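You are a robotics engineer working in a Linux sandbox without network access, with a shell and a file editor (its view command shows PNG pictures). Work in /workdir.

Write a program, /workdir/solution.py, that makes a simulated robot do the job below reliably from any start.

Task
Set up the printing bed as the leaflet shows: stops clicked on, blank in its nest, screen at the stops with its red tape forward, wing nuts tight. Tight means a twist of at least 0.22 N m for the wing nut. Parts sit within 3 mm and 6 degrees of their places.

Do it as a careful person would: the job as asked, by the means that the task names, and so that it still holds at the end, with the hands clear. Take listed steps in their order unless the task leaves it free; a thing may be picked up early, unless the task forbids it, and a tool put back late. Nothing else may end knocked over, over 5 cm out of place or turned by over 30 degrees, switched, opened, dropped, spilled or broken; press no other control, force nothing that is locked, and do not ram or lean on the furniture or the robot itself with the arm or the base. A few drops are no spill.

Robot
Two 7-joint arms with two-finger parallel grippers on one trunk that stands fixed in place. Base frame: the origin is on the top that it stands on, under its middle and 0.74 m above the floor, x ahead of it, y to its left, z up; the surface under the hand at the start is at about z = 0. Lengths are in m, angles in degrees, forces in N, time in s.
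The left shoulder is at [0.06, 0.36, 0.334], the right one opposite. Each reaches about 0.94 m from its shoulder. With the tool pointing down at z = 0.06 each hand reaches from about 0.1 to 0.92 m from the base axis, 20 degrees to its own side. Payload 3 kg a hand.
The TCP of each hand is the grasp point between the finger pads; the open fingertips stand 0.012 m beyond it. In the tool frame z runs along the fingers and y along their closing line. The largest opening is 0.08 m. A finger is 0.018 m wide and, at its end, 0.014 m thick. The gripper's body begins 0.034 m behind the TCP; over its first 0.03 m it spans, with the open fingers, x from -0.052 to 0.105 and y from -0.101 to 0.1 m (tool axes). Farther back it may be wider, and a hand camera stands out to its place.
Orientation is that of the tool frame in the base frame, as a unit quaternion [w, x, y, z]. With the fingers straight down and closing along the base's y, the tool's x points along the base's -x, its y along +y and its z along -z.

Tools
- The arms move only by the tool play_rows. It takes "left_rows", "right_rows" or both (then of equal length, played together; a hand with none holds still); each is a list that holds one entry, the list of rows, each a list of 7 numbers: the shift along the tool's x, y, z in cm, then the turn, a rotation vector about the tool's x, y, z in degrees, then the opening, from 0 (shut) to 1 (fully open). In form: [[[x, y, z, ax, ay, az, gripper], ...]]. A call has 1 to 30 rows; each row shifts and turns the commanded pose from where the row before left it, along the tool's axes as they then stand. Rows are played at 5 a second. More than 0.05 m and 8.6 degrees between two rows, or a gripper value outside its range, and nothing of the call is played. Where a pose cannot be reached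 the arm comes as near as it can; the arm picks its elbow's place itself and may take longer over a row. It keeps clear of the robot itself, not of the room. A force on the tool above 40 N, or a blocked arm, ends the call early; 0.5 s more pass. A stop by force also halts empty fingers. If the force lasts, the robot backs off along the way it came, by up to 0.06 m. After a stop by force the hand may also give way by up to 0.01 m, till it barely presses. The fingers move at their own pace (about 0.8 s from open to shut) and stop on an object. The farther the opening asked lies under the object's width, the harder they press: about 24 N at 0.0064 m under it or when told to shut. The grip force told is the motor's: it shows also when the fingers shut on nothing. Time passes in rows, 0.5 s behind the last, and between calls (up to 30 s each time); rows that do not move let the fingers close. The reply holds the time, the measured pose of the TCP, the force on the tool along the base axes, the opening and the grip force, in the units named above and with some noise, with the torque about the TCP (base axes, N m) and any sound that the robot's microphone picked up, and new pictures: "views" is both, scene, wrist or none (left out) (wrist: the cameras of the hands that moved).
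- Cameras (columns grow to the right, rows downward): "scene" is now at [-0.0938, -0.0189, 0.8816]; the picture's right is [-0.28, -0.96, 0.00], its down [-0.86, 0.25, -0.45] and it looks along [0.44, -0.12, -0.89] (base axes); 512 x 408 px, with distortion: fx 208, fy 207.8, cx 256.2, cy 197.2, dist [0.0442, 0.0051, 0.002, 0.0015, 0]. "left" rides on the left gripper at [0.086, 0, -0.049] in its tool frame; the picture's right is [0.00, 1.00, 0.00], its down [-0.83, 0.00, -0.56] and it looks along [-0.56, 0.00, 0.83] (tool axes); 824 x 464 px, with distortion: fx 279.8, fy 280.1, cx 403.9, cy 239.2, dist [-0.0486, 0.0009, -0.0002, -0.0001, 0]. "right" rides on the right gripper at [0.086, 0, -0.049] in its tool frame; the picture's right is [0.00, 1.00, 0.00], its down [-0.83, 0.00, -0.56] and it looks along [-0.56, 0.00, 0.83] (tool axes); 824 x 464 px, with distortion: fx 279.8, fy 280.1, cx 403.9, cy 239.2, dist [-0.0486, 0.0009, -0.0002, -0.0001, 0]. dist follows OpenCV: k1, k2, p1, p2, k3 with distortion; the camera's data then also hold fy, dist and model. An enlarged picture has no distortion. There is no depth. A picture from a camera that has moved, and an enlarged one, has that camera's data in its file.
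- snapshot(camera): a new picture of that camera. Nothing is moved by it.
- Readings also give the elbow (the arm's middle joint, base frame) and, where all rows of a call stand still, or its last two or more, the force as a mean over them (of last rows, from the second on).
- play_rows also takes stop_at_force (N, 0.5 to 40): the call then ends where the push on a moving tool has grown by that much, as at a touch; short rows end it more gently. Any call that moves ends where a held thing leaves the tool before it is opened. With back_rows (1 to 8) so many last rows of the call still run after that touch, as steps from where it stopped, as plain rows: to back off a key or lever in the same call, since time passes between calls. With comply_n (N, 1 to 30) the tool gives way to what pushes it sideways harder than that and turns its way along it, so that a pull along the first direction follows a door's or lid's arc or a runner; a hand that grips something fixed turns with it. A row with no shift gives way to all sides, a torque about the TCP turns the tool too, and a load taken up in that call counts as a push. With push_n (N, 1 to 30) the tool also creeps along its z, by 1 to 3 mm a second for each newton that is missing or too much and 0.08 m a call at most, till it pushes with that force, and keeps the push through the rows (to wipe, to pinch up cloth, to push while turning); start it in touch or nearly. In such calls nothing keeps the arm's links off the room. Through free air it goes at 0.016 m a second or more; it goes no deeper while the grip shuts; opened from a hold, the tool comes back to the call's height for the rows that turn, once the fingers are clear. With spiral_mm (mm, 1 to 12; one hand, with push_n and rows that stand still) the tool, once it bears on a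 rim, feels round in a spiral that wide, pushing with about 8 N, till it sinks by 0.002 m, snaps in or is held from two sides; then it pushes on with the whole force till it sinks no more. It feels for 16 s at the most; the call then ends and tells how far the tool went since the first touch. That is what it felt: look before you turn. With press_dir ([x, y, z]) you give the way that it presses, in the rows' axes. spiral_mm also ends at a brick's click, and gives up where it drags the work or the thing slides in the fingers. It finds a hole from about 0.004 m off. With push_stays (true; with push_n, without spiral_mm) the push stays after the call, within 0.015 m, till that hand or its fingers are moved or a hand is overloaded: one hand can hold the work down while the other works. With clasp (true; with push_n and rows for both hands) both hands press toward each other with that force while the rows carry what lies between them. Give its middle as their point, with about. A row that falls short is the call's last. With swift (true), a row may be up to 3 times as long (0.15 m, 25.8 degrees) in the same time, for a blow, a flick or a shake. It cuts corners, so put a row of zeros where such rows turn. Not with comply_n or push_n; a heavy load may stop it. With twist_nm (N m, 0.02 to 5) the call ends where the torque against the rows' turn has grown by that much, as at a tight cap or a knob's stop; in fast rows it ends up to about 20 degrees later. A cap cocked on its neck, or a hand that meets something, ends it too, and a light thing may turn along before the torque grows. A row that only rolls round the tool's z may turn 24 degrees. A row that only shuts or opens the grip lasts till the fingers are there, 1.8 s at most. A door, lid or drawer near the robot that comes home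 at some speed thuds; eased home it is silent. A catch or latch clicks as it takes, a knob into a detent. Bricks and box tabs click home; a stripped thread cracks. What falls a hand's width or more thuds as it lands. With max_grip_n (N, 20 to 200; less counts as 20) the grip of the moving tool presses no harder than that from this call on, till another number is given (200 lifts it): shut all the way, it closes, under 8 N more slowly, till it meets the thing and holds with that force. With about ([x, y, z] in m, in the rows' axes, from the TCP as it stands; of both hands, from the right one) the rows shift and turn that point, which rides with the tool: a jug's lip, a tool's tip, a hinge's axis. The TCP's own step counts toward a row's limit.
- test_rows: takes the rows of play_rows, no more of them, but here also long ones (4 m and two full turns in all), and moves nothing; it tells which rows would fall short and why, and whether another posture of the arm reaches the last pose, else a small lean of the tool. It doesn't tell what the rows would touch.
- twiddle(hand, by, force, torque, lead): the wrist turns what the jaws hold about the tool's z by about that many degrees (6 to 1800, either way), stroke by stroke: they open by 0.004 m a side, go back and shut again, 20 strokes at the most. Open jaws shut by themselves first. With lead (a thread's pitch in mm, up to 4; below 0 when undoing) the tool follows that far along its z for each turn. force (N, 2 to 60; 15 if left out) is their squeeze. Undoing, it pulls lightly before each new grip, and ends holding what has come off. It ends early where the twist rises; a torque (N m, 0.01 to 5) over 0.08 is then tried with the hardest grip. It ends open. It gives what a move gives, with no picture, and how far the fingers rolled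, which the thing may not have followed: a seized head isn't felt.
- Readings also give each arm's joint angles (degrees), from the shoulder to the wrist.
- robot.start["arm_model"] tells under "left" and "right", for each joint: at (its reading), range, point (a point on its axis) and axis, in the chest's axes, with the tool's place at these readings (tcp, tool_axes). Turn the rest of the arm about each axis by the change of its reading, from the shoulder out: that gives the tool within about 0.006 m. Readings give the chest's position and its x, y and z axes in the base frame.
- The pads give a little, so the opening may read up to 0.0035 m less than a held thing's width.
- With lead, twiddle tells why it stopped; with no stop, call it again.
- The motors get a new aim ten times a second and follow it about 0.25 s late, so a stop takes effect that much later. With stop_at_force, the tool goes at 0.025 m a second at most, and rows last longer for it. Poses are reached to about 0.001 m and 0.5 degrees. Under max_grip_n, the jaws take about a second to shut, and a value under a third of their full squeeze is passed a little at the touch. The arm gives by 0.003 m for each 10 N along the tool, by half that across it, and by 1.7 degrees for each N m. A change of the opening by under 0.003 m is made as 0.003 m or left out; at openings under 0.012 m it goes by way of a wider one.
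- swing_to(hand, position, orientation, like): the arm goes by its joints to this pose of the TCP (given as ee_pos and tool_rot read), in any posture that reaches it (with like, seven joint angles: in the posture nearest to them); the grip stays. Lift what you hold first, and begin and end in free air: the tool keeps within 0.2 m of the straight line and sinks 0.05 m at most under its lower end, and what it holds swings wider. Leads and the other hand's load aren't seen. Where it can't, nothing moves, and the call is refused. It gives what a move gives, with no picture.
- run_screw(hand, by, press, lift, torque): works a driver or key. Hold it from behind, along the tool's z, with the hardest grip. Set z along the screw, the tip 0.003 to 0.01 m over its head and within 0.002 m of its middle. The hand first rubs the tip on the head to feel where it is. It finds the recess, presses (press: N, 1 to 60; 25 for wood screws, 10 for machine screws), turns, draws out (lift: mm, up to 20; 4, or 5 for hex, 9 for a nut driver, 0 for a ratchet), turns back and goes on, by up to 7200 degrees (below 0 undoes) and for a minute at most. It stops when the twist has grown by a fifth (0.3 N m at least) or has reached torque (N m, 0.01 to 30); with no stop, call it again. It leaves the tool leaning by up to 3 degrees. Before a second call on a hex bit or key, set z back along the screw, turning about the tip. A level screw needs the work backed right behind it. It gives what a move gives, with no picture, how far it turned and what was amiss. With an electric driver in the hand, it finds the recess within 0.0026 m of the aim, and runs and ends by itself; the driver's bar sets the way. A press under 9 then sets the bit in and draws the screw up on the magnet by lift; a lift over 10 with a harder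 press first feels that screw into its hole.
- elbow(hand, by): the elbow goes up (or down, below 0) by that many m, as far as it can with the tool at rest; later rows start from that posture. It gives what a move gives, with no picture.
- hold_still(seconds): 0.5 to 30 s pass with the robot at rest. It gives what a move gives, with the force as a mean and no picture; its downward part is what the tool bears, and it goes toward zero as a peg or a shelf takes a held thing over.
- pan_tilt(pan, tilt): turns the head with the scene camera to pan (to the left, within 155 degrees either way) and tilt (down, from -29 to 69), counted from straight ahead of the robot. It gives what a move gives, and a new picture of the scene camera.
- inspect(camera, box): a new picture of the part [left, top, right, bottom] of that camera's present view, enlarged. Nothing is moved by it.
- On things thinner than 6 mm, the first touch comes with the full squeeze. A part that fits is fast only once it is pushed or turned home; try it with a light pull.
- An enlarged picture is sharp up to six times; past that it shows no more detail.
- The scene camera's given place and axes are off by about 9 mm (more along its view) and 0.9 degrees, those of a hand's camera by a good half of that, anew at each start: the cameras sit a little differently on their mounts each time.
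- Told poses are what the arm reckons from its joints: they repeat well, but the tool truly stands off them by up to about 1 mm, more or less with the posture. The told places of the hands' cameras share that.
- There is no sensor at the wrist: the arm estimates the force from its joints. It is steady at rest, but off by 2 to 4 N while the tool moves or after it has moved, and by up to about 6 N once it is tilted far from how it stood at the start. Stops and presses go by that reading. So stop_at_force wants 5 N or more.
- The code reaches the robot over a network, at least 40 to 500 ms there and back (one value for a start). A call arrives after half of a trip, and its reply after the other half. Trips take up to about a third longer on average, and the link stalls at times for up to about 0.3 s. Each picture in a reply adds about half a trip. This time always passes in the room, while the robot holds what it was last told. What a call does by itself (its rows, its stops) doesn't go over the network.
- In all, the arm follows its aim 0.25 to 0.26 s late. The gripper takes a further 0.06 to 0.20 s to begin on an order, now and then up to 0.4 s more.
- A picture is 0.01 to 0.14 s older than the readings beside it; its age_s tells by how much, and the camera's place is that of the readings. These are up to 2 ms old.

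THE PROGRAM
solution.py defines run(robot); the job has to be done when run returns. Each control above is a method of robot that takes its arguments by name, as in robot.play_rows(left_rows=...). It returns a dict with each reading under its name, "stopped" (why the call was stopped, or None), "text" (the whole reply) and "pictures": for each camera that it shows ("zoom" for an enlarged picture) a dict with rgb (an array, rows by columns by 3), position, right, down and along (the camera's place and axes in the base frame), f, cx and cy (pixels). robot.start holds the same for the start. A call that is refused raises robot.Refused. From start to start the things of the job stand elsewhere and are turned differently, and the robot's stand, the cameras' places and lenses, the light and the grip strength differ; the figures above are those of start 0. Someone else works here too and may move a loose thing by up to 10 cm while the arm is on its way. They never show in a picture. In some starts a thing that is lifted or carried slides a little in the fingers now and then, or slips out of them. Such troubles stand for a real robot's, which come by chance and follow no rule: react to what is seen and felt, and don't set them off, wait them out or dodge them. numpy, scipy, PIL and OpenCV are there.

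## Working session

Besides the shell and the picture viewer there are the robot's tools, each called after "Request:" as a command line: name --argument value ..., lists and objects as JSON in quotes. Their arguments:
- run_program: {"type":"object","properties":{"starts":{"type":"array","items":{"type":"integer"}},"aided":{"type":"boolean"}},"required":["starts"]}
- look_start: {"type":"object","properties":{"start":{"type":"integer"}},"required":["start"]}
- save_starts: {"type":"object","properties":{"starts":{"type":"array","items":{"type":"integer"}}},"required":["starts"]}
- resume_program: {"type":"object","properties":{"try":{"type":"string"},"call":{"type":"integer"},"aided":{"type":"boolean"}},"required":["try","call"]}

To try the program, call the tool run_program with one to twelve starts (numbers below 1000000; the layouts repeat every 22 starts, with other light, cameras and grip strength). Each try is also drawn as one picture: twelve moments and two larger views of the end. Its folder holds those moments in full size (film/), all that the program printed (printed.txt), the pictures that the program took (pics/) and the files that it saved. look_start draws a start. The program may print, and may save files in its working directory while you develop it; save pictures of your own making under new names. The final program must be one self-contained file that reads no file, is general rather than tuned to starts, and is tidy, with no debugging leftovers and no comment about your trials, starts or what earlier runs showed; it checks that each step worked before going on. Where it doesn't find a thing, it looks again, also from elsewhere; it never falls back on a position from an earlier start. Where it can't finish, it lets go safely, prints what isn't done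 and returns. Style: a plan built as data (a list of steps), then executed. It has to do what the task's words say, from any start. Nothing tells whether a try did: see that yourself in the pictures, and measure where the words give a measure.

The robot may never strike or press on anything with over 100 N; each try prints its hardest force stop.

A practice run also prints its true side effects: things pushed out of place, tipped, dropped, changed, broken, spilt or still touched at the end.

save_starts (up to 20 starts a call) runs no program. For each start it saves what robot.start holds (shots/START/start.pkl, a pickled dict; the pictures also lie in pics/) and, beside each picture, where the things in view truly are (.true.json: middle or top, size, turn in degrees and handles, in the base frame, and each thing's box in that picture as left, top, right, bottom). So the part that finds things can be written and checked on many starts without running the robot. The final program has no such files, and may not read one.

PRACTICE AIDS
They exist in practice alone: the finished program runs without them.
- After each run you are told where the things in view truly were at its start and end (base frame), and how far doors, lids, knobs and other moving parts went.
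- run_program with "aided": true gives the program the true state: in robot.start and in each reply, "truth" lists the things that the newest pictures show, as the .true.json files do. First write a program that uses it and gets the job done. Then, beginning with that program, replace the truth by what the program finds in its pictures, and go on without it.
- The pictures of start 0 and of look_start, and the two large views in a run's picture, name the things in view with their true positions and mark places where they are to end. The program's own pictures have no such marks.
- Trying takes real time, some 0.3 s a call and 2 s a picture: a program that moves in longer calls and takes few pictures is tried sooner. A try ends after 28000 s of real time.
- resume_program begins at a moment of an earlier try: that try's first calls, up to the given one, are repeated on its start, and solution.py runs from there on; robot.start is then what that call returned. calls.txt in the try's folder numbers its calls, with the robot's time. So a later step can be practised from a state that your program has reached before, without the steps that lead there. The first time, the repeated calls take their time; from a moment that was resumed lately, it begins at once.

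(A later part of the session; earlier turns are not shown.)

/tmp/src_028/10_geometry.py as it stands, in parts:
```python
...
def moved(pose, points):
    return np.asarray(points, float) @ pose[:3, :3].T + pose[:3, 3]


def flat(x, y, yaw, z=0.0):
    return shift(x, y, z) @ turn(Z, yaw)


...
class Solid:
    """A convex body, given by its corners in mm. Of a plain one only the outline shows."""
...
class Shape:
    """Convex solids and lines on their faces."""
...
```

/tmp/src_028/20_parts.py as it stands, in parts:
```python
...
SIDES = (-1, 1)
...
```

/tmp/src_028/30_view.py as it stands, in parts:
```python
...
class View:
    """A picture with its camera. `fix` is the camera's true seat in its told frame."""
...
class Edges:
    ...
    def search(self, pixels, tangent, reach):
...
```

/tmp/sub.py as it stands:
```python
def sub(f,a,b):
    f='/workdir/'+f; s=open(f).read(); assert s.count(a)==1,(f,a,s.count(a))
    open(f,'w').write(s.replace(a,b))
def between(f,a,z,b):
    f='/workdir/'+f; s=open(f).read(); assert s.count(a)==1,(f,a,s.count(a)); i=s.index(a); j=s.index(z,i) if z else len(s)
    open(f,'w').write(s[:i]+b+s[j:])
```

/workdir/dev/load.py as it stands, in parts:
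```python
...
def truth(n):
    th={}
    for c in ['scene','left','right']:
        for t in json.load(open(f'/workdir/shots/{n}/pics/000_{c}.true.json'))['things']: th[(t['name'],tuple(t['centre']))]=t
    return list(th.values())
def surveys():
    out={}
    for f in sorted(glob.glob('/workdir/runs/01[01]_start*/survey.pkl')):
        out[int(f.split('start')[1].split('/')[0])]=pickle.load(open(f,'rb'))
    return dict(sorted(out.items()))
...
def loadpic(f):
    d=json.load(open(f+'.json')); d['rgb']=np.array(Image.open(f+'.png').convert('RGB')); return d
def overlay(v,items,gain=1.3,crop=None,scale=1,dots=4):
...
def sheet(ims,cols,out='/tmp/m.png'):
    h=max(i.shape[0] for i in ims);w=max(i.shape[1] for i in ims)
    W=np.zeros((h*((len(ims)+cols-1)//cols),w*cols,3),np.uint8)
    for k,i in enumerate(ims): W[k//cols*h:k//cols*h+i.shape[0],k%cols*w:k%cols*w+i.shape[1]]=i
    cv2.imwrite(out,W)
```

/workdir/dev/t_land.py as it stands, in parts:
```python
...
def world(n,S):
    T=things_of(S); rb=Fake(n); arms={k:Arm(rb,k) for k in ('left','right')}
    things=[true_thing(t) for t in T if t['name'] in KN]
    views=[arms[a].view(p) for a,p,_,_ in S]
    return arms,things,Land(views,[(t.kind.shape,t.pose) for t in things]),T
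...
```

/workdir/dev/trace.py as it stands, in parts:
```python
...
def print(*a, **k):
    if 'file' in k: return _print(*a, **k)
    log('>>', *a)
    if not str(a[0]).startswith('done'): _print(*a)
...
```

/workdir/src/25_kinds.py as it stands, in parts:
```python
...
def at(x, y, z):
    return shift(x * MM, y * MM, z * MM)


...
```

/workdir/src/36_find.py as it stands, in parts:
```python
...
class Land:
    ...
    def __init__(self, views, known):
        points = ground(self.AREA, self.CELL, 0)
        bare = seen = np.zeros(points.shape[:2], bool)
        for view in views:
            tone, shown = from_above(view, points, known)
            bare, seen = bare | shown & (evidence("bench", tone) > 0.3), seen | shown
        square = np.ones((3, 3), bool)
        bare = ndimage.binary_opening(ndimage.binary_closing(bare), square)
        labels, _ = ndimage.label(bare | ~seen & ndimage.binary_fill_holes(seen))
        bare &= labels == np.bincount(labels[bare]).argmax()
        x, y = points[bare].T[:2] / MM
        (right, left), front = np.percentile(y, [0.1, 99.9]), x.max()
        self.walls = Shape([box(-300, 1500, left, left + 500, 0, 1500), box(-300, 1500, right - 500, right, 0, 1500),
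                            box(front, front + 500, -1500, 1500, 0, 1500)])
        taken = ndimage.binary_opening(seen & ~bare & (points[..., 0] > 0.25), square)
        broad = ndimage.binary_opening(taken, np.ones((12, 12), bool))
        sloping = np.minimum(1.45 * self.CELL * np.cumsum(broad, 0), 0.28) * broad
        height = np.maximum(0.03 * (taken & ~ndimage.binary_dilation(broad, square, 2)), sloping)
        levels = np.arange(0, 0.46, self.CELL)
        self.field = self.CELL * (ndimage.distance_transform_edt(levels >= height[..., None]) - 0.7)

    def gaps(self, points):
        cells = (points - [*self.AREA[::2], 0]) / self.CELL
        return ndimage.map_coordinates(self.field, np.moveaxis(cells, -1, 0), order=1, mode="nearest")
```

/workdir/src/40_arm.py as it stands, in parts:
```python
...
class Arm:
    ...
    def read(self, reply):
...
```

```bash
cd /workdir; python3 - <<'E'
exec(open('/workdir/dev/load.py').read())
for t in truth(21):
    if t['name']=='printing bed': print(t['centre'],t['yaw'], (flat(*t['centre'][:2],t['yaw'])@at(0,-11.65,0))[:2,3])
for t in truth(17):
    if t['name']=='printing bed': print(t['centre'],t['yaw'], (flat(*t['centre'][:2],t['yaw'])@at(0,-11.65,0))[:2,3])
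E
grep -m3 TROUBLE runs/030_start21/trace.txt | cut -c1-250; grep -m2 "  bed" runs/030_start21/trace.txt | cut -c1-250; grep -h "swing" runs/030_*/trace.txt | python3 -c "
import sys,re
z=sorted(float(re.search(r'\(([-\d.]+),([-\d.]+),([-\d.]+)',l)[3]) for l in sys.stdin if 'True' in l); print(len(z),z[:30])"
```

```text
[0.391, -0.039, 0.037] -9.0 [ 0.389 -0.051]
[0.343, -0.088, 0.037] 17.0 [ 0.346 -0.099]
[ 270.2 #195] TROUBLE the blank cannot be seated as it is held [('ng bed', [394, -43, 37], -9, 0), (' blank', [245, 231, 159], -80, 0), ('screen', [369, -383, 10], 179, 0), (' strap', [466, 399, 5], -14, 0), (' strap', [505, 142, 5], -46, 0), ('r sto
[ 757.0 #565] TROUBLE the fingers did not close on the wing nut as they should [('ng bed', [393, -44, 37], -9, 0), (' blank', [390, -57, 24], 171, 0), ('screen', [390, -56, 38], -9, 0), (' strap', [343, 30, 53], -9, 0), (' strap', [462, 12, 53], -9, 
[ 763.5 #570] TROUBLE the wing nut lies otherwise than it seemed [('ng bed', [393, -44, 37], -9, 0), (' blank', [390, -57, 24], 171, 0), ('screen', [390, -56, 38], -9, 0), (' strap', [343, 30, 53], -9, 0), (' strap', [462, 12, 53], -9, 0), ('r stop',
[ 120.0 #72]   bed q0.77 b1.00 (392.4,-54.5,0.2 y-9.5) [-0.3   0.06  0.15] [0.22 0.04 0.05]
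[ 122.8 #75]   bed q0.79 b0.96 (392.3,-54.3,0.2 y-9.6) [-0.15  0.22  0.16] [ 0.24  0.06 -0.06]
814 [85.6, 92.6, 118.9, 119.5, 120.7, 125.3, 125.5, 125.8, 127.4, 128.3, 129.4, 138.9, 141.0, 141.7, 141.9, 142.2, 142.2, 142.2, 142.3, 142.4, 142.4, 142.4, 142.5, 144.9, 153.0, 153.0, 153.0, 153.0, 153.1, 153.2]
```

View /tmp/m.png

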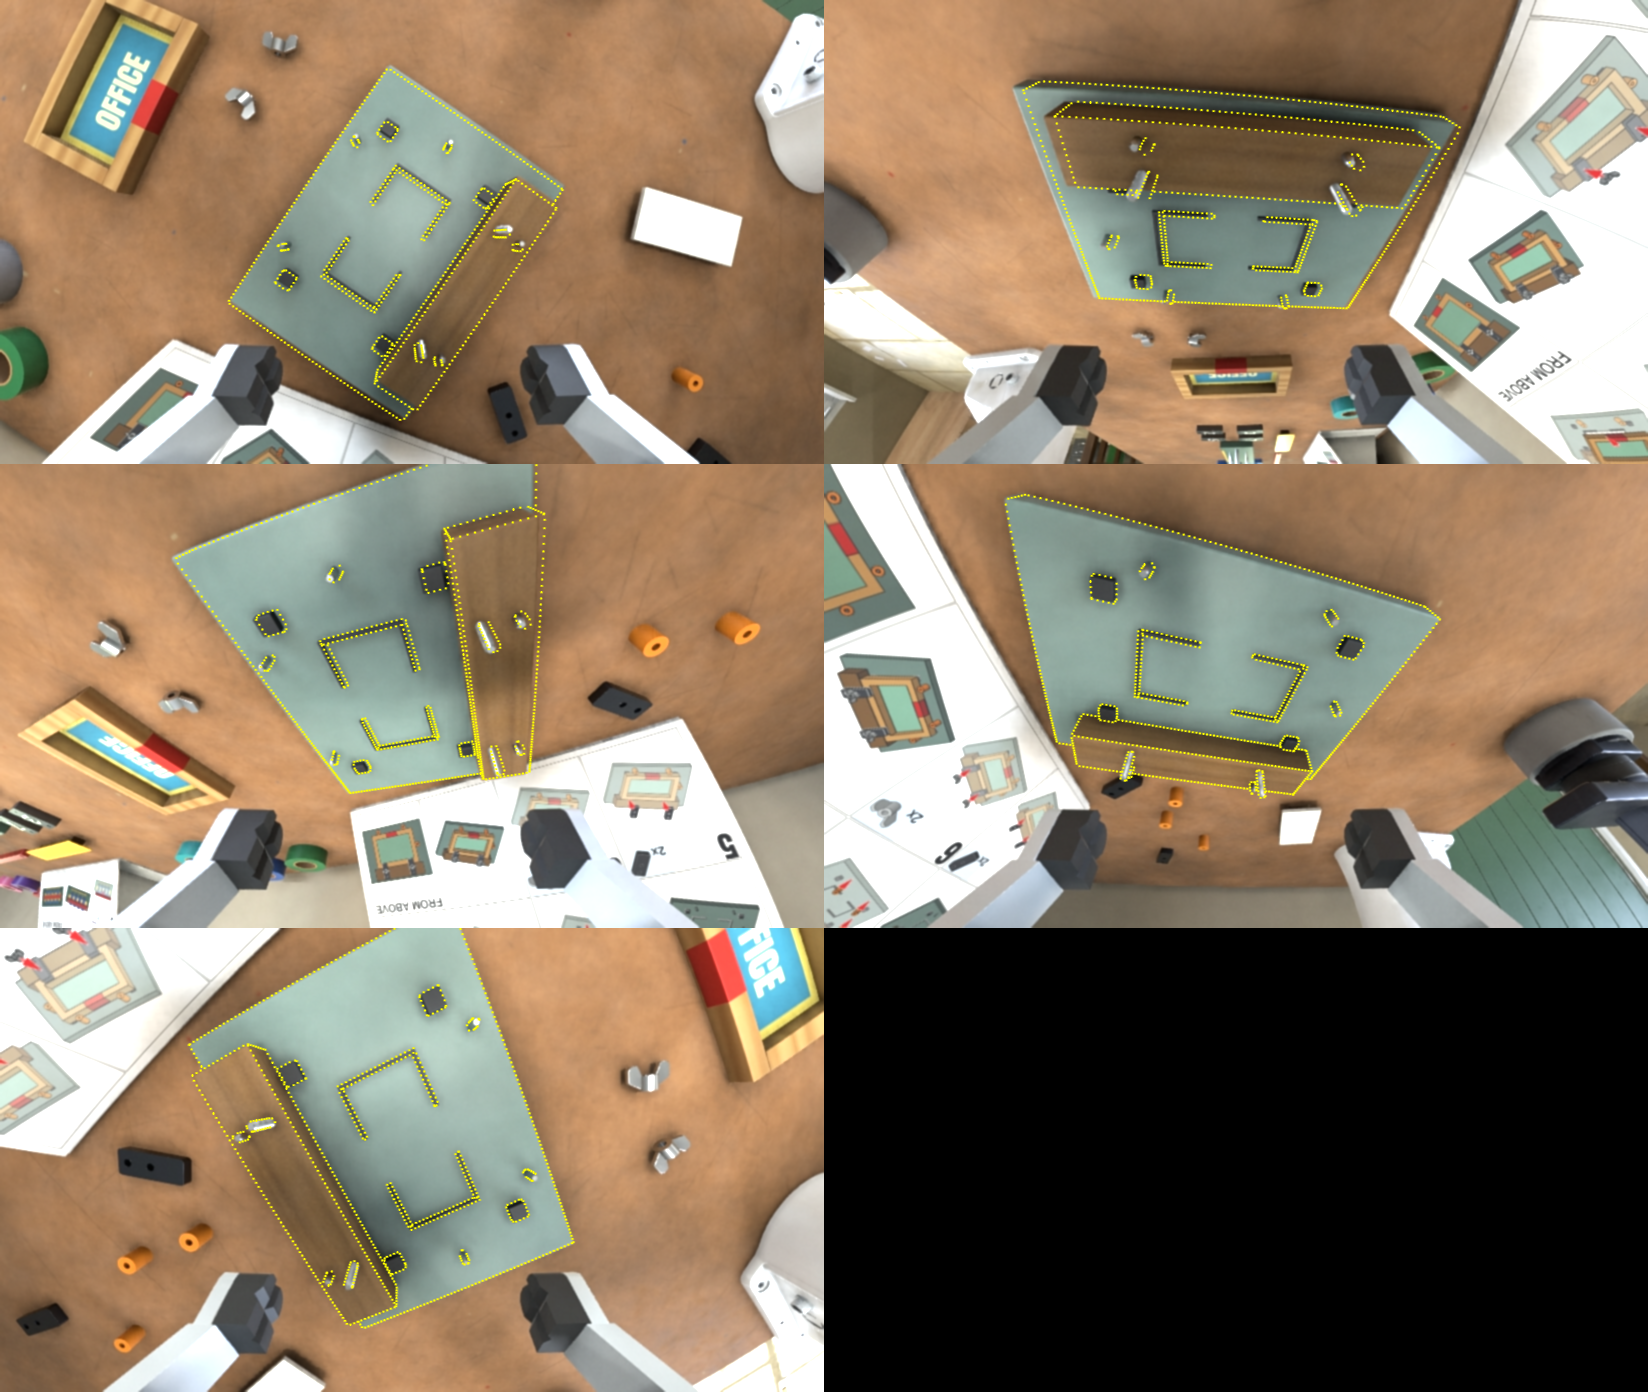

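```bash
cd /workdir; n=$(grep -n "stopped swing" runs/030_start16/trace.txt | head -1 | cut -d: -f1); sed -n "$((n-12)),$((n+12))p" runs/030_start16/trace.txt | cut -c1-200; ls runs/030_start16/*.jpg | sed -n '28,60p' | xargs -n1 basename | tr '\n' ' '
```

```text
[ 471.4 #391]   held q0.67 w34.0 [ 0.09  0.05 -0.07] [ 0.01  0.18 -0.74] tilt -0.2
[ 480.4 #400]  put wing nut/0(553.0,331.4,0.0 y-134.3) q0.00 [('ng nut', [126, -126, 8], -30, 90), ('ng nut', [553, 332, 11], -39, 0)]
[ 480.4 #400]  ways wing nut/1(125.4,-126.9,0.0 y-122.2) q0.60 59 {'rshunt': np.float64(23.6), 'lshunt': np.float64(16.1)}
[ 480.4 #400]  ways wing nut/0(553.0,331.4,0.0 y-134.3) q0.00 12 {'lfit': np.float64(0.7), 'lshunt': np.float64(14.6)}
[ 480.4 #400] TAKE left wing nut/0(553.0,331.4,0.0 y-134.3) q0.00 fit tool (553.0,331.4,15.5 y-44.3 p0)
[ 485.6 #401]  swing left True (553.0,331.4,155.5 y-44.3 p0) [  3   8   1 139   0  34 -41] off plan 1.0
[ 487.1 #404]   recognise wing nut/0(552.3,331.5,0.0 y-129.3) q0.65
[ 487.1 #404]   located wing nut/0(552.3,331.5,0.0 y-129.3) q0.66 [('ng nut', [126, -126, 8], -30, 90), ('ng nut', [553, 332, 11], -39, 0)]
[ 490.6 #406]   located wing nut/0(551.8,331.9,0.0 y-128.7) q0.67 [('ng nut', [126, -126, 8], -30, 90), ('ng nut', [553, 332, 11], -39, 0)]
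[ 494.7 #409]   shut 14.1 (551.2,331.5,14.6 y-38.5 p-0) F [-1.6 -0.3  1.2]
[ 496.3 #411]   held q0.64 w14.1 [ 0.41 -0.4  -0.85] [-0.42 -0.55  0.36] tilt -0.5
[ 496.3 #411] PLACE first wing nut
[ 498.1 #412]   stopped swing_to stopped (left hand): the force on the tool passed its limit at 40 N (the readings are from after the stop); the commanded pose is 
[ 498.1 #412] TROUBLE the left arm was stopped on its way [('ng bed', [325, -21, 37], -172, 0), (' blank', [323, -9, 24], -172, 0), ('screen', [323, -10, 38], -172, 0), (' strap', [274, -95, 53], -172
[ 498.1 #412] >> first wing nut: the left arm was stopped on its way
[ 499.7 #413] PLACE first wing nut
[ 501.6 #414]  swing left True (393.4,-80.0,193.4 y-111.5 p-1) [ 42  12  11 125  -4  44 -56] off plan 1.0
[ 502.8 #417]   held q0.67 w14.1 [-0.98  0.03  0.64] [-1.04  0.04  0.21] tilt -0.5
[ 502.8 #418]   bed q0.71 b1.00 (322.3,-9.9,-0.2 y-172.1) [ 0.51 -0.78 -0.2 ] [ 0.06 -0.03 -0.02]
[ 505.2 #421]   held q0.68 w14.1 [-0.16 -0.1   0.1 ] [ 0.78 -0.02 -0.02] tilt -0.5
[ 505.2 #421]   bed q0.56 b0.99 (322.1,-10.0,0.1 y-172.1) [0.27 0.11 0.1 ] [ 0.17 -0.03  0.04]
[ 510.5 #426]   ease blocked [-0.33 -0.15 -8.83] [-0.29 -0.09 -0.03] F [-2.1  1.  10.3]
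[ 514.1 #427]   stopped play_rows stopped in row 2 (left hand): it sank and bears again, or is held from two sides; the commanded pose is now the measured one
[ 514.1 #427]    the left tool went since the first touch: [0.0008, 0.0018, -0.01]
[ 514.1 #427]   lower True [1.47 0.72 1.09] [-0.39 -0.24  0.06] F [ 0.4 -0.5  2.8] [ 42  26  10 126  -8  29 -53]
o028_pick.jpg o029_held.jpg o030_held.jpg o031_placed.jpg o032_rec74.jpg o033_pick.jpg o034_held.jpg o035_placed.jpg o036_rec45.jpg o037_rec45.jpg o038_pick.jpg o039_rec54.jpg o040_rec55.jpg o041_trouble.jpg o042_rec55.jpg o043_rec55.jpg o044_rec49.jpg o045_rec49.jpg o046_pick.jpg o047_rec65.jpg o048_pick.jpg o049_trouble.jpg o050_held.jpg o051_rec51.jpg o052_rec51.jpg o053_pick.jpg o054_trouble.jpg o055_rec50.jpg o056_rec50.jpg o057_trouble.jpg o058_rec49.jpg o059_rec25.jpg o060_rec51.jpg 
```

```bash
cd /workdir; sed -n 409,415p runs/030_start16/calls.txt | cut -c1-600; ls runs/030_start16/film; python3 - <<'E'
exec(open('/workdir/dev/load.py').read())
for t in truth(16): print(t['name'],t['centre'],t.get('size'),t['yaw'])
E
python3 - <<'E'
import cv2,numpy as np
a=[cv2.imread(f'/workdir/runs/030_start16/{n}') for n in ('o047_rec65.jpg','o049_trouble.jpg')]+[cv2.imread('/workdir/shots/16/pics/000_scene.png')]
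a=[cv2.resize(i,(824,464)) for i in a]
cv2.imwrite('/tmp/m.png',np.vstack([np.hstack(a[:2]),np.hstack([a[2],a[2]*0])]))
E
```

```text
409 494.7 s play_rows
410 496.3 s play_rows
411 496.4 s inspect
412 498.1 s swing_to
413 499.7 s hold_still
414 501.6 s swing_to
415 501.7 s test_rows
00_0s.png
01_44s.png
02_81s.png
03_121s.png
04_170s.png
05_235s.png
06_329s.png
07_469s.png
08_642s.png
09_765s.png
10_895s.png
11_1021s.png
printing bed [0.325, -0.021, 0.037] [0.28, 0.21, 0.074] -172.0
sign blank [0.206, 0.221, 0.015] [0.12, 0.055, 0.005] -78.0
printing screen [0.389, -0.316, 0.01] [0.19, 0.13, 0.02] -85.0
clamp strap [0.339, 0.25, 0.005] [0.024, 0.06, 0.01] -1.0
clamp strap [0.422, 0.28, 0.005] [0.024, 0.06, 0.01] -77.0
register stop [0.42, 0.142, 0.01] [0.018, 0.018, 0.02] 90.0
register stop [0.427, 0.215, 0.01] [0.018, 0.018, 0.02] 62.0
register stop [0.53, 0.311, 0.01] [0.018, 0.018, 0.02] 144.0
wing nut [0.126, -0.126, 0.008] [0.036, 0.015, 0.021] -30.0
wing nut [0.289, -0.263, 0.008] [0.036, 0.015, 0.021] -84.0
reflective tape roll [0.7, -0.38, 0.013] [0.076, 0.076, 0.025] -180.0
printing leaflet [0.613, 0.004, 0.133] [0.42, 0.193, 0.265] -85.0
reflective tape roll [0.62, -0.45, 0.013] [0.076, 0.076, 0.025] -180.0
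reflective tape roll [0.72, -0.5, 0.013] [0.076, 0.076, 0.025] -180.0
reflective tape roll [0.61, -0.57, 0.013] [0.076, 0.076, 0.025] -180.0
reflective tape roll [0.71, -0.62, 0.013] [0.076, 0.076, 0.025] 180.0
```

View /tmp/m.png

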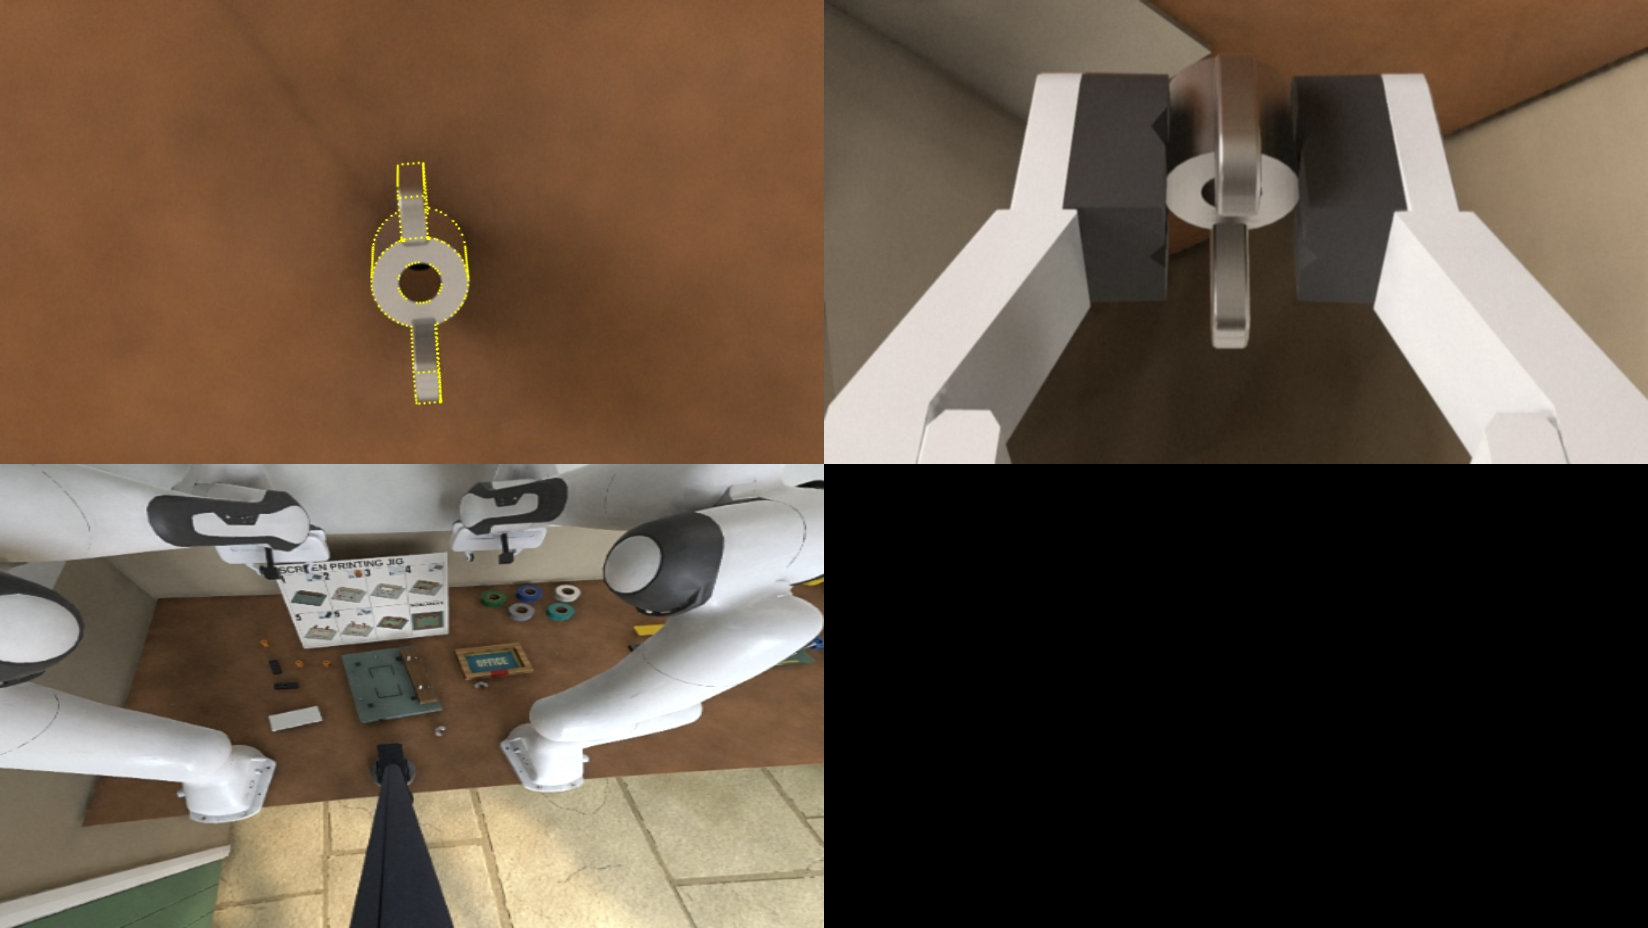

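```bash
cd /workdir; cat > solution.py <<'E'
def run(robot):
    print(robot.start["text"][:1500])
    robot.snapshot(camera="scene"); robot.snapshot(camera="left")
E
```

```text
(no output)
```

Request:
resume_program --try "030_start16" --call 412

```text
start 16: the program ran to its end; ended at 498 s after 2 calls; force stops 1, the hardest at 40 N; side effects: sp nut is still touched; picture: runs/031_start16/film.png
truly, at the start (base frame, m): printing bed middle [0.325, -0.021, 0.037], turned -172.0 degrees; sign blank middle [0.206, 0.221, 0.015], turned -78.0 degrees; printing screen middle [0.389, -0.316, 0.01], turned -85.0 degrees; clamp strap middle [0.339, 0.25, 0.005], turned -1.0 degrees; clamp strap middle [0.422, 0.28, 0.005], turned -77.0 degrees; register stop middle [0.42, 0.142, 0.01], turned 90.0 degrees; register stop middle [0.427, 0.215, 0.01], turned 62.0 degrees; register stop middle [0.53, 0.311, 0.01], turned 144.0 degrees; wing nut middle [0.126, -0.126, 0.008], turned -30.0 degrees; wing nut middle [0.289, -0.263, 0.008], turned -84.0 degrees; reflective tape roll middle [0.7, -0.38, 0.013], turned -180.0 degrees; printing leaflet middle [0.613, 0.004, 0.133], turned -85.0 degrees; reflective tape roll middle [0.62, -0.45, 0.013], turned -180.0 degrees; reflective tape roll middle [0.72, -0.5, 0.013], turned -180.0 degrees; reflective tape roll middle [0.61, -0.57, 0.013], turned -180.0 degrees; reflective tape roll middle [0.71, -0.62, 0.013], turned 180.0 degrees
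truly, at the end (base frame, m): printing bed middle [0.325, -0.021, 0.037], turned -172.0 degrees; printing screen middle [0.323, -0.01, 0.038], turned -172.0 degrees; clamp strap middle [0.274, -0.095, 0.053], turned -172.0 degrees; clamp strap middle [0.393, -0.079, 0.053], turned -172.0 degrees; register stop middle [0.373, 0.073, 0.031], turned 69.0 degrees; register stop middle [0.427, 0.005, 0.031], turned -21.0 degrees; register stop middle [0.254, 0.057, 0.031], turned 2.0 degrees; wing nut middle [0.126, -0.126, 0.008], turned -30.0 degrees; wing nut middle [0.541, 0.177, 0.174], turned -54.0 degrees; printing leaflet middle [0.621, -0.04, 0.133], turned -88.0 degrees; wooden block middle [0.206, 0.221, 0.006], turned -78.0 degrees
time_s: 498.1
left_ee_pos: [0.5401, 0.1768, 0.1782]
left_tool_rot: [-0.003, 0.45, 0.893, 0.003]
left_wrist_force: [0.3, -0.7, 0.4]
left_wrist_torque: [0.25, 0.09, 0.09]
left_gripper_width: 0.0141
left_finger_force: 40.8
left_joint angles: [18.5, 7.8, 2.4, 133.9, -1.1, 38.7, -31.8]
left_elbow: [0.177, 0.3169, 0.6361]
right_ee_pos: [0.3799, -0.3593, 0.5999]
right_tool_rot: [-0.173, 0.001, 0.985, -0.001]
right_wrist_force: [-0.4, -0.7, -0.9]
right_wrist_torque: [0.13, 0.09, -0.06]
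right_gripper_width: 0.0401
right_finger_force: 0.0
right_joint angles: [-2.5, -23.0, 1.9, 99.9, 0.5, 123.0, -0.6]
right_elbow: [0.0119, -0.355, 0.657]
chest position: [0.0, -0.0001, 0.334]
chest axes: [[1.0, -0.0002, 0.0], [0.0002, 1.0, 0.0], [0.0, 0.0, 1.0]]
head pan, tilt: [-7.2, 64.9]
stops so far: 1, the hardest at 40 N
stopped (left hand): the force on the tool passed its limit at 40 N (the readings are from after the stop); the commanded pose is now the measured one
```

```bash
cd /workdir; ls runs/031_start16/pics runs/031_start16/film; python3 - <<'E'
import cv2,numpy as np,glob
f=sorted(glob.glob('/workdir/runs/031_start16/pics/*.png'))[-2:]+sorted(glob.glob('/workdir/runs/031_start16/film/*.png'))[-2:]
a=[cv2.resize(cv2.imread(n),(824,560)) for n in f]
cv2.imwrite('/tmp/m.png',np.vstack([np.hstack(a[:2]),np.hstack(a[2:])]))
E
```

```text
runs/031_start16/film:
00_0s.png
01_30s.png
02_59s.png
03_81s.png
04_109s.png
05_137s.png
06_179s.png
07_222s.png
08_280s.png
09_347s.png
10_444s.png
11_498s.png

runs/031_start16/pics:
457_scene.json
457_scene.png
458_left.json
458_left.png
```

View /tmp/m.png

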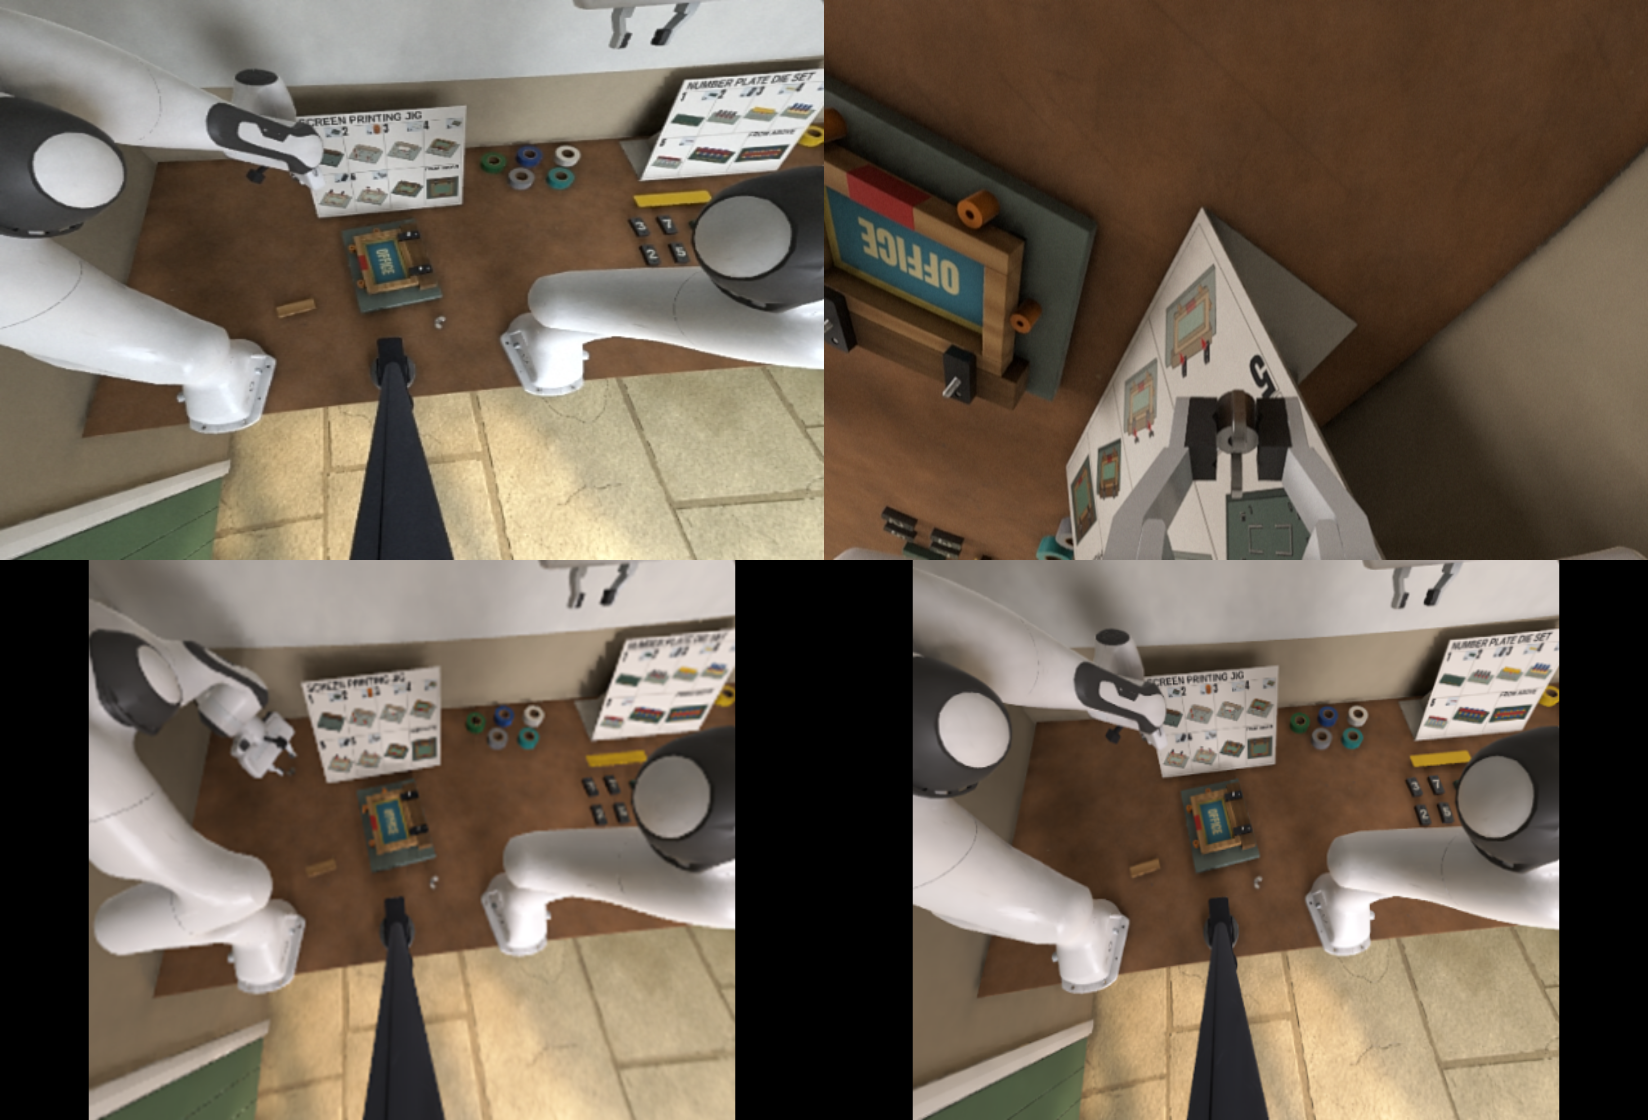

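```bash
cd /workdir; python3 - <<'E'
exec(open('/workdir/dev/load.py').read())
for n in (16,3,9):
    p=loadpic(f'/workdir/shots/{n}/pics/000_scene'); v=View(p)
    t=[t for t in truth(n) if t['name']=='printing leaflet'][0]; print(t)
    F=flat(*t['centre'][:2],t['yaw'])
    ims=[]
    sh=[Shape([Solid([(a*210,y,z) for a in SIDES for y,z in ((-96,0),(-95,0),(-96+d,265),(-95+d,265))])]) for d in (134,193)]
    ims.append(overlay(v,[(s,F) for s in sh],scale=3,crop=330))
    cv2.imwrite(f'/tmp/l{n}.png',ims[0])
sheet([cv2.imread(f'/tmp/l{n}.png') for n in (16,3,9)],3)
E
```

```text
{'name': 'printing leaflet', 'centre': [0.613, 0.004, 0.133], 'size': [0.42, 0.193, 0.265], 'yaw': -85.0, 'tilt': 0, 'foot_top_z': [0.0, 0.265], 'box': [472, -1, 847, 402]}
{'name': 'printing leaflet', 'centre': [0.681, -0.096, 0.133], 'size': [0.42, 0.193, 0.265], 'yaw': -90.0, 'tilt': 0, 'foot_top_z': [0.0, 0.265], 'box': [466, 262, 835, 516]}
{'name': 'printing leaflet', 'centre': [0.671, -0.087, 0.133], 'size': [0.42, 0.193, 0.265], 'yaw': -88.0, 'tilt': 0, 'foot_top_z': [0.0, 0.265], 'box': [490, 221, 842, 445]}
```

View /tmp/m.png

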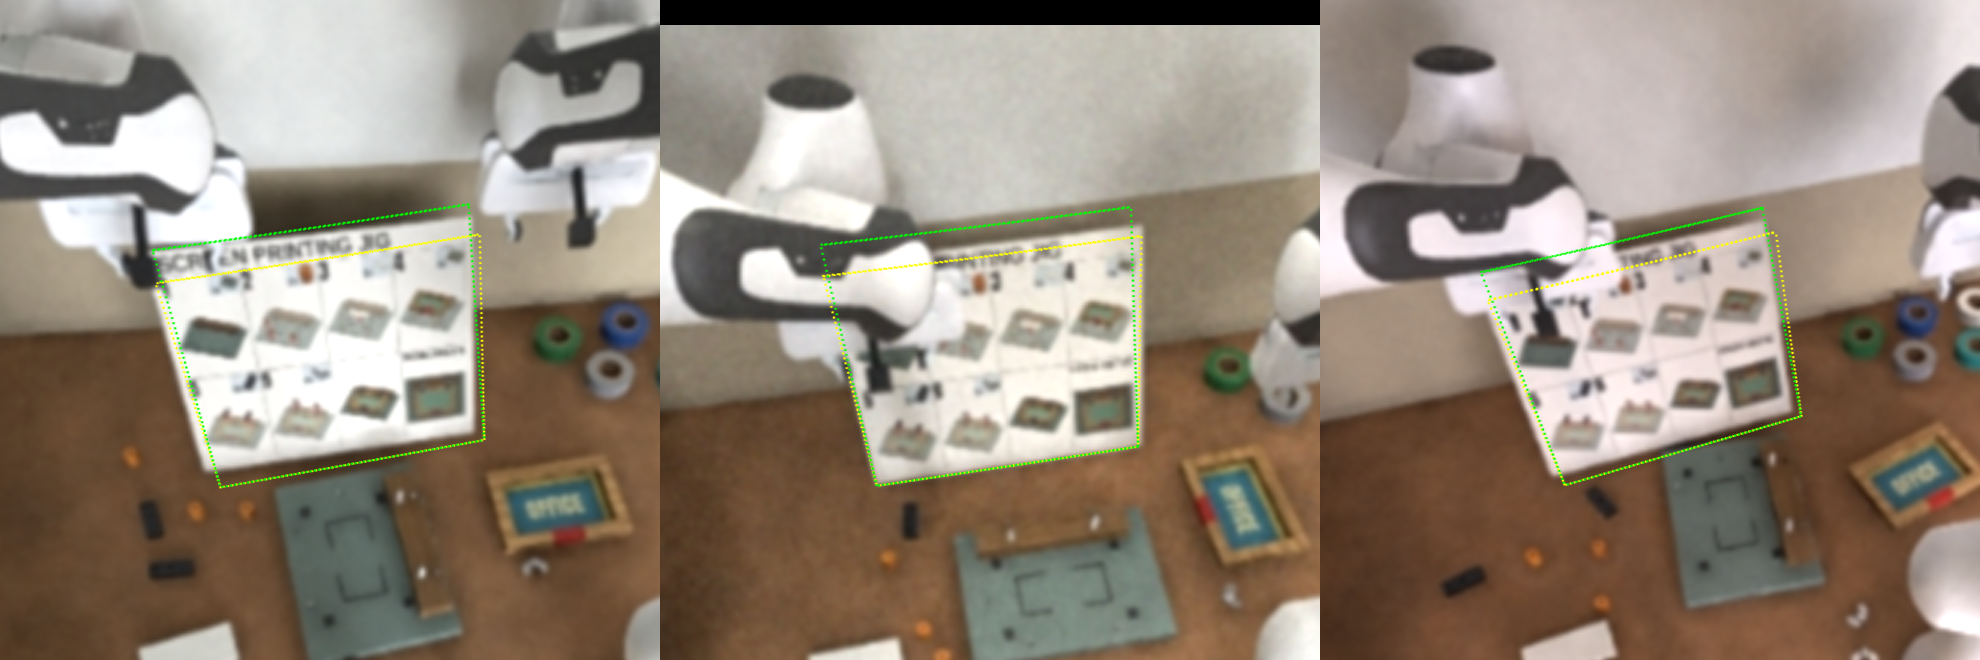

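```bash
cd /workdir; cat dev/t_land.py
```

```text
exec(open('/workdir/dev/load.py').read())
KN={'printing bed':BEDS,'register stop':STOPS,'sign blank':BLANKS,'printing screen':SCREENS,'clamp strap':STRAPS,'wing nut':NUTS}
def true_thing(t):
    k=KN[t['name']]; x,y=t['centre'][:2]
    if k is BEDS: return Thing(k,k.lies[0],flat(x,y,t['yaw'])@shift(y=-0.012))
    if k is NUTS: return Thing(k,k.lies[1],flat(x,y,t['yaw']-90))
    return Thing(k,k.lies[0],flat(x,y,t['yaw'],0.012*(k is BLANKS)))
def world(n,S):
    T=things_of(S); rb=Fake(n); arms={k:Arm(rb,k) for k in ('left','right')}
    things=[true_thing(t) for t in T if t['name'] in KN]
    views=[arms[a].view(p) for a,p,_,_ in S]
    return arms,things,Land(views,[(t.kind.shape,t.pose) for t in things]),T
if __name__=='__main__':
  ims=[]
  for n,S in surveys().items():
    arms,things,land,T=world(n,S)
    im=np.zeros((*land.height.shape,3),np.uint8); im[...,1]=np.clip(land.bare*1500,0,200)+(land.bare>0)*40; im[...,2]=np.clip(land.height*800,0,255)
    im[...,0]=(land.walls.distance(land.points+[0,0,.1])<0)*160
    im=cv2.resize(im[::-1,::-1],None,fx=2,fy=2,interpolation=cv2.INTER_NEAREST); cv2.putText(im,str(n),(5,20),0,0.6,(255,255,255)); ims.append(im)
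    lf=[t for t in T if t['name']=='printing leaflet'][0]; p=flat(*lf['centre'][:2],lf['yaw'])
    pts=moved(p,[[x,-0.0965+0.193*k,0.265*k] for x in (-.21,0,.21) for k in (0,.25,.5,.75,1)])
    print(n,[np.round(s.corners.min(0)[:2],2) for s in land.walls.solids][::2],land.walls.solids[1].corners.max(0)[1].round(2),(land.gaps(pts[None])[0]*1000).round())
  sheet(ims,3)
```

```bash
cd /workdir; cat > /tmp/e.py <<'E'
import sys; sys.path.insert(0,'/tmp')
from sub import *
sub('src/36_find.py','np.minimum(1.45 * self.CELL','np.minimum(2 * self.CELL')
between('dev/t_land.py',"if __name__=='__main__':",None,'''if __name__=='__main__':
  for n,S in surveys().items():
    arms,things,land,T=world(n,S)
    lf=[t for t in T if t['name']=='printing leaflet'][0]; p=flat(*lf['centre'][:2],lf['yaw'])
    pts=moved(p,[[x,-0.0965+0.14*k,0.265*k] for x in (-.21,0,.21) for k in (0,.25,.5,.75,1)])
    print(n,lf['yaw'],(land.gaps(pts[None])[0]*1000).round())
''')
E
python3 /tmp/e.py; python3 dev/t_land.py
```

```text
0 -88.0 [ 5.  3.  2.  4.  3. -6. -7. -7. -7. -7.  8.  5.  4.  3.  1.]
1 -80.0 [23. 15. 15. 15. 19.  6.  2. -1.  1. -2. 25. 18. 12.  6. -1.]
2 -90.0 [ 6.  4.  4.  4.  3.  1. -5. -5. -5. -7.  6.  4.  4.  4.  3.]
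3 -90.0 [14. 10.  9.  8.  7.  8.  3.  0.  2. -2. 16. 40. 70. 70. 69.]
4 -90.0 [17. 12. 10. 10.  9.  3. -3. -5. -3. -7.  6.  3.  1.  2. -0.]
5 -90.0 [ 6.  4.  2.  3.  0.  1. -5. -5. -5. -7.  6.  4.  4.  4.  3.]
6 -90.0 [13.  9.  7.  7.  6. -7. -7. -7. -7. -7.  6.  4.  4.  4.  3.]
7 -90.0 [ 6.  4.  2.  3.  0.  1. -5. -5. -5. -7. 10.  5.  2.  3.  0.]
9 -88.0 [18. 13. 12. 11. 11. -2. -7. -6. -7. -7. 20. 16. 14. 13. 11.]
10 -90.0 [11.  7.  5.  6.  4. -1. -5. -5. -6. -7.  7.  6.  6.  5.  5.]
12 -91.0 [ 1.  0. -1. -1. -2. -4. -7. -6. -7. -7.  8.  7.  7.  8.  8.]
15 -90.0 [ 4. -0. -1. -1. -3. -7. -7. -7. -7. -7.  9.  9.  9.  9.  9.]
19 -90.0 [10.  6.  5.  5.  4.  7.  1. -2.  0. -4. 18. 16. 15. 16. 15.]
20 -90.0 [ 8.  5.  3.  4.  2.  7.  3. -1.  1. -2. 14.  9.  8.  8.  7.]
```

```bash
cd /workdir; cat > /tmp/e.py <<'E'
import sys; sys.path.insert(0,'/tmp')
from sub import *
between('src/36_find.py','        broad = ndimage.binary_opening(taken','        levels = ','''        broad = ndimage.binary_opening(taken, np.ones((12, 12), bool))
        broad = ndimage.binary_dilation(ndimage.binary_dilation(broad, square, 4, taken), square[:1])
        sloping = np.minimum(2 * self.CELL * np.cumsum(np.maximum.accumulate(broad, 0), 0), 0.28)
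        height = np.maximum(0.03 * (taken & ~ndimage.binary_dilation(broad, square)), sloping)
''')
E
python3 /tmp/e.py; python3 dev/t_land.py; python3 dev/t_job.py 0 1 2 3 4 5 6 7 9 10 12 15 19 20 2>&1 | cut -c1-330
```

```text
0 -88.0 [ 2. -3. -5. -4. -6. -6. -7. -7. -7. -7. -0. -5. -6. -7. -7.]
1 -80.0 [13.  7.  7.  9. 12.  6.  2. -1. -2. -7.  6. -1. -5. -4. -7.]
2 -90.0 [ 1. -5. -5. -5. -7.  1. -5. -5. -5. -7.  0. -5. -5. -5. -7.]
3 -90.0 [10.  5.  3.  4.  1.  8.  3.  0.  2. -2. 19. 21. 21. 21. 20.]
4 -90.0 [ 9.  6.  5.  5.  4.  3. -3. -5. -3. -7.  2. -3. -5. -3. -7.]
5 -90.0 [ 1. -5. -5. -5. -7.  1. -5. -5. -5. -7.  0. -5. -5. -5. -7.]
6 -90.0 [ 6.  4.  2.  3.  0. -7. -7. -7. -7. -7.  0. -5. -5. -5. -7.]
7 -90.0 [ 1. -5. -5. -5. -7.  1. -5. -5. -5. -7. 10.  5.  2.  3.  0.]
9 -88.0 [16.  9.  7.  7.  7. -7. -7. -7. -7. -7. 11.  5.  2.  3.  1.]
10 -90.0 [ 4.  2. -0.  1. -2. -1. -5. -5. -6. -7.  1. -4. -4. -4. -6.]
12 -91.0 [-7. -7. -7. -7. -7. -4. -7. -6. -7. -7.  1. -2. -2. -1. -2.]
15 -90.0 [-4. -6. -6. -6. -7. -7. -7. -7. -7. -7. -2. -5. -6. -5. -7.]
19 -90.0 [ 7.  1. -2.  0. -4.  7.  1. -2.  0. -4. 11.  7.  6.  7.  5.]
20 -90.0 [ 2. -1. -3. -2. -4.  7.  3. -1.  1. -2.  9.  4.  2.  3.  0.]

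 0: sstop l f 0.5 | fstop l f 1.8 | sstop l f 2.1 | bblan r f 2.5 | sscre l f 6.9 | fstra l f 1.1 | sstra l f 1.9 | fnut l s 7.4 put 1.2 l r 4.8 put 1.3 l f 0.7 | snut l s 8.0 put 1.2 l r 4.8 put 1.3 l f 0.7 | 
 1: sstop l f 0.4 | fstop l f 0.7 | sstop l f 1.1 | bblan r f 2.5 | sscre r f 3.7 | fstra r f 1.3 | sstra r f 1.8 | fnut l r 5.9 put 2.1 r f 0.8 | snut r s 12.7 put 2.1 r r 4.8 put 1.2 r f 2.0 | 
 2: sstop l f 0.5 | fstop l f 1.7 | sstop r f 1.6 | bblan r f 2.3 | sscre r f 2.9 | fstra l f 1.7 | sstra l s 7.4 put 1.5 r f 1.1 | fnut l r 5.5 put 2.0 l f 1.2 | snut l s 22.9 put 1.9 l r 4.9 put 1.3 r f 0.7 | 
 3: sstop l f 0.4 | fstop r f 2.1 | sstop l f 2.0 | bblan r f 2.5 | sscre l f 3.1 | fstra l f 1.4 | sstra l s 9.6 put 1.0 l f 1.1 | fnut l s 7.4 put 1.6 l r 4.8 put 1.3 r f 0.8 | snut r s 13.0 put 2.1 r r 4.8 put 1.2 r f 2.0 | 
 4: sstop l f 0.4 | fstop r f 0.8 | sstop r f 0.6 | bblan r f 1.4 | sscre r f 2.9 | fstra l s 7.1 put 1.0 l f 1.1 | sstra r s 9.6 put 2.4 r f 2.1 | fnut l r 5.6 put 2.1 l f 0.7 | snut l s 8.5 put 1.3 l r 5.1 put 1.3 l f 0.7 | 
 5: sstop l f 1.5 | fstop l f 1.3 | sstop l f 1.6 | bblan l f 2.8 | sscre l f 2.9 | fstra l f 4.2 | sstra l s 9.7 put 2.8 l f 2.4 | fnut r r 5.0 put 1.3 l f 0.7 | LOW snut r s 10.2 put 1.1LOW  l r 4.8 put 1.2LOW  l f 0.8 | 
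 6: sstop l f 0.7 | fstop l f 1.5 | sstop r f 0.6 | bblan r f 1.0 | sscre r f 1.9 | fstra l f 1.2 | sstra r f 1.5 | fnut l r 5.7 put 2.0 l f 0.7 | snut r s 22.9 put 2.0 r r 4.8 put 1.5 l f 0.8 | 
 7: sstop l f 0.5 | fstop l f 1.0 | sstop l f 2.0 | bblan r f 1.4 | sscre r f 6.3 | fstra l f 1.0 | sstra r f 1.3 | fnut l s 7.4 put 1.2 l r 5.1 put 1.3 r f 0.7 | snut l s 17.5 put 2.7 r r 4.8 put 1.2 r f 0.8 | 
 9: sstop r f 0.3 | fstop r f 0.3 | sstop r f 0.9 | bblan r f 1.1 | sscre l f 3.4 | fstra r f 1.7 | sstra l f 2.9 | fnut l r 11.2 put 1.3 l f 0.7 | snut l s 21.6 put 1.9 r r 4.8 put 1.3 l f 4.6 | 
 10: sstop r f 0.2 | fstop r f 0.2 | sstop r f 1.8 | bblan r f 0.3 | sscre l f 2.5 | fstra r f 1.2 | sstra r s 9.7 put 2.6 l f 1.2 | fnut l r 4.9 put 1.3 l f 0.7 | snut l s 15.5 put 2.7 l r 4.9 put 1.3 l f 0.7 | 
 12: sstop l f 0.5 | fstop l f 0.5 | sstop r f 1.9 | bblan r f 2.2 | sscre r f 2.4 | fstra r f 1.8 | sstra l s 7.7 put 1.0 l f 1.1 | fnut l s 9.7 put 1.6 r r 4.8 put 1.5 l f 0.9 | snut r s 14.7 put 2.2 r r 4.8 put 1.3 r f 0.8 | 
 15: sstop l f 0.5 | fstop l f 0.7 | sstop l f 1.7 | bblan l f 3.8 | sscre r f 3.5 | fstra l f 1.2 | sstra l f 1.6 | fnut l s 9.9 put 1.7 r r 4.8 put 1.3 l f 3.0 | snut l s 10.6 put 1.1 l r 4.8 put 1.3 l f 1.3 | 
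 19: sstop l f 1.3 | fstop l f 1.5 | sstop l f 1.7 | bblan r f 4.6 | sscre r s 7.5 put 0.7 l f 2.4 | fstra l f 1.6 | sstra l f 3.4 | fnut l s 9.3 put 1.1 r r 4.9 put 1.2 l f 0.9 | snut r s 11.8 put 2.3 r r 5.3 put 1.2 l f 0.9 | 
 20: sstop l f 0.3 | fstop r f 0.3 | sstop l f 1.2 | bblan r f 1.2 | sscre r f 3.1 | fstra l f 1.0 | sstra l f 2.4 | fnut r r 4.8 put 1.2 r f 2.0 | snut l s 10.0 put 1.2 l r 4.8 put 1.3 l f 0.7 | 
```

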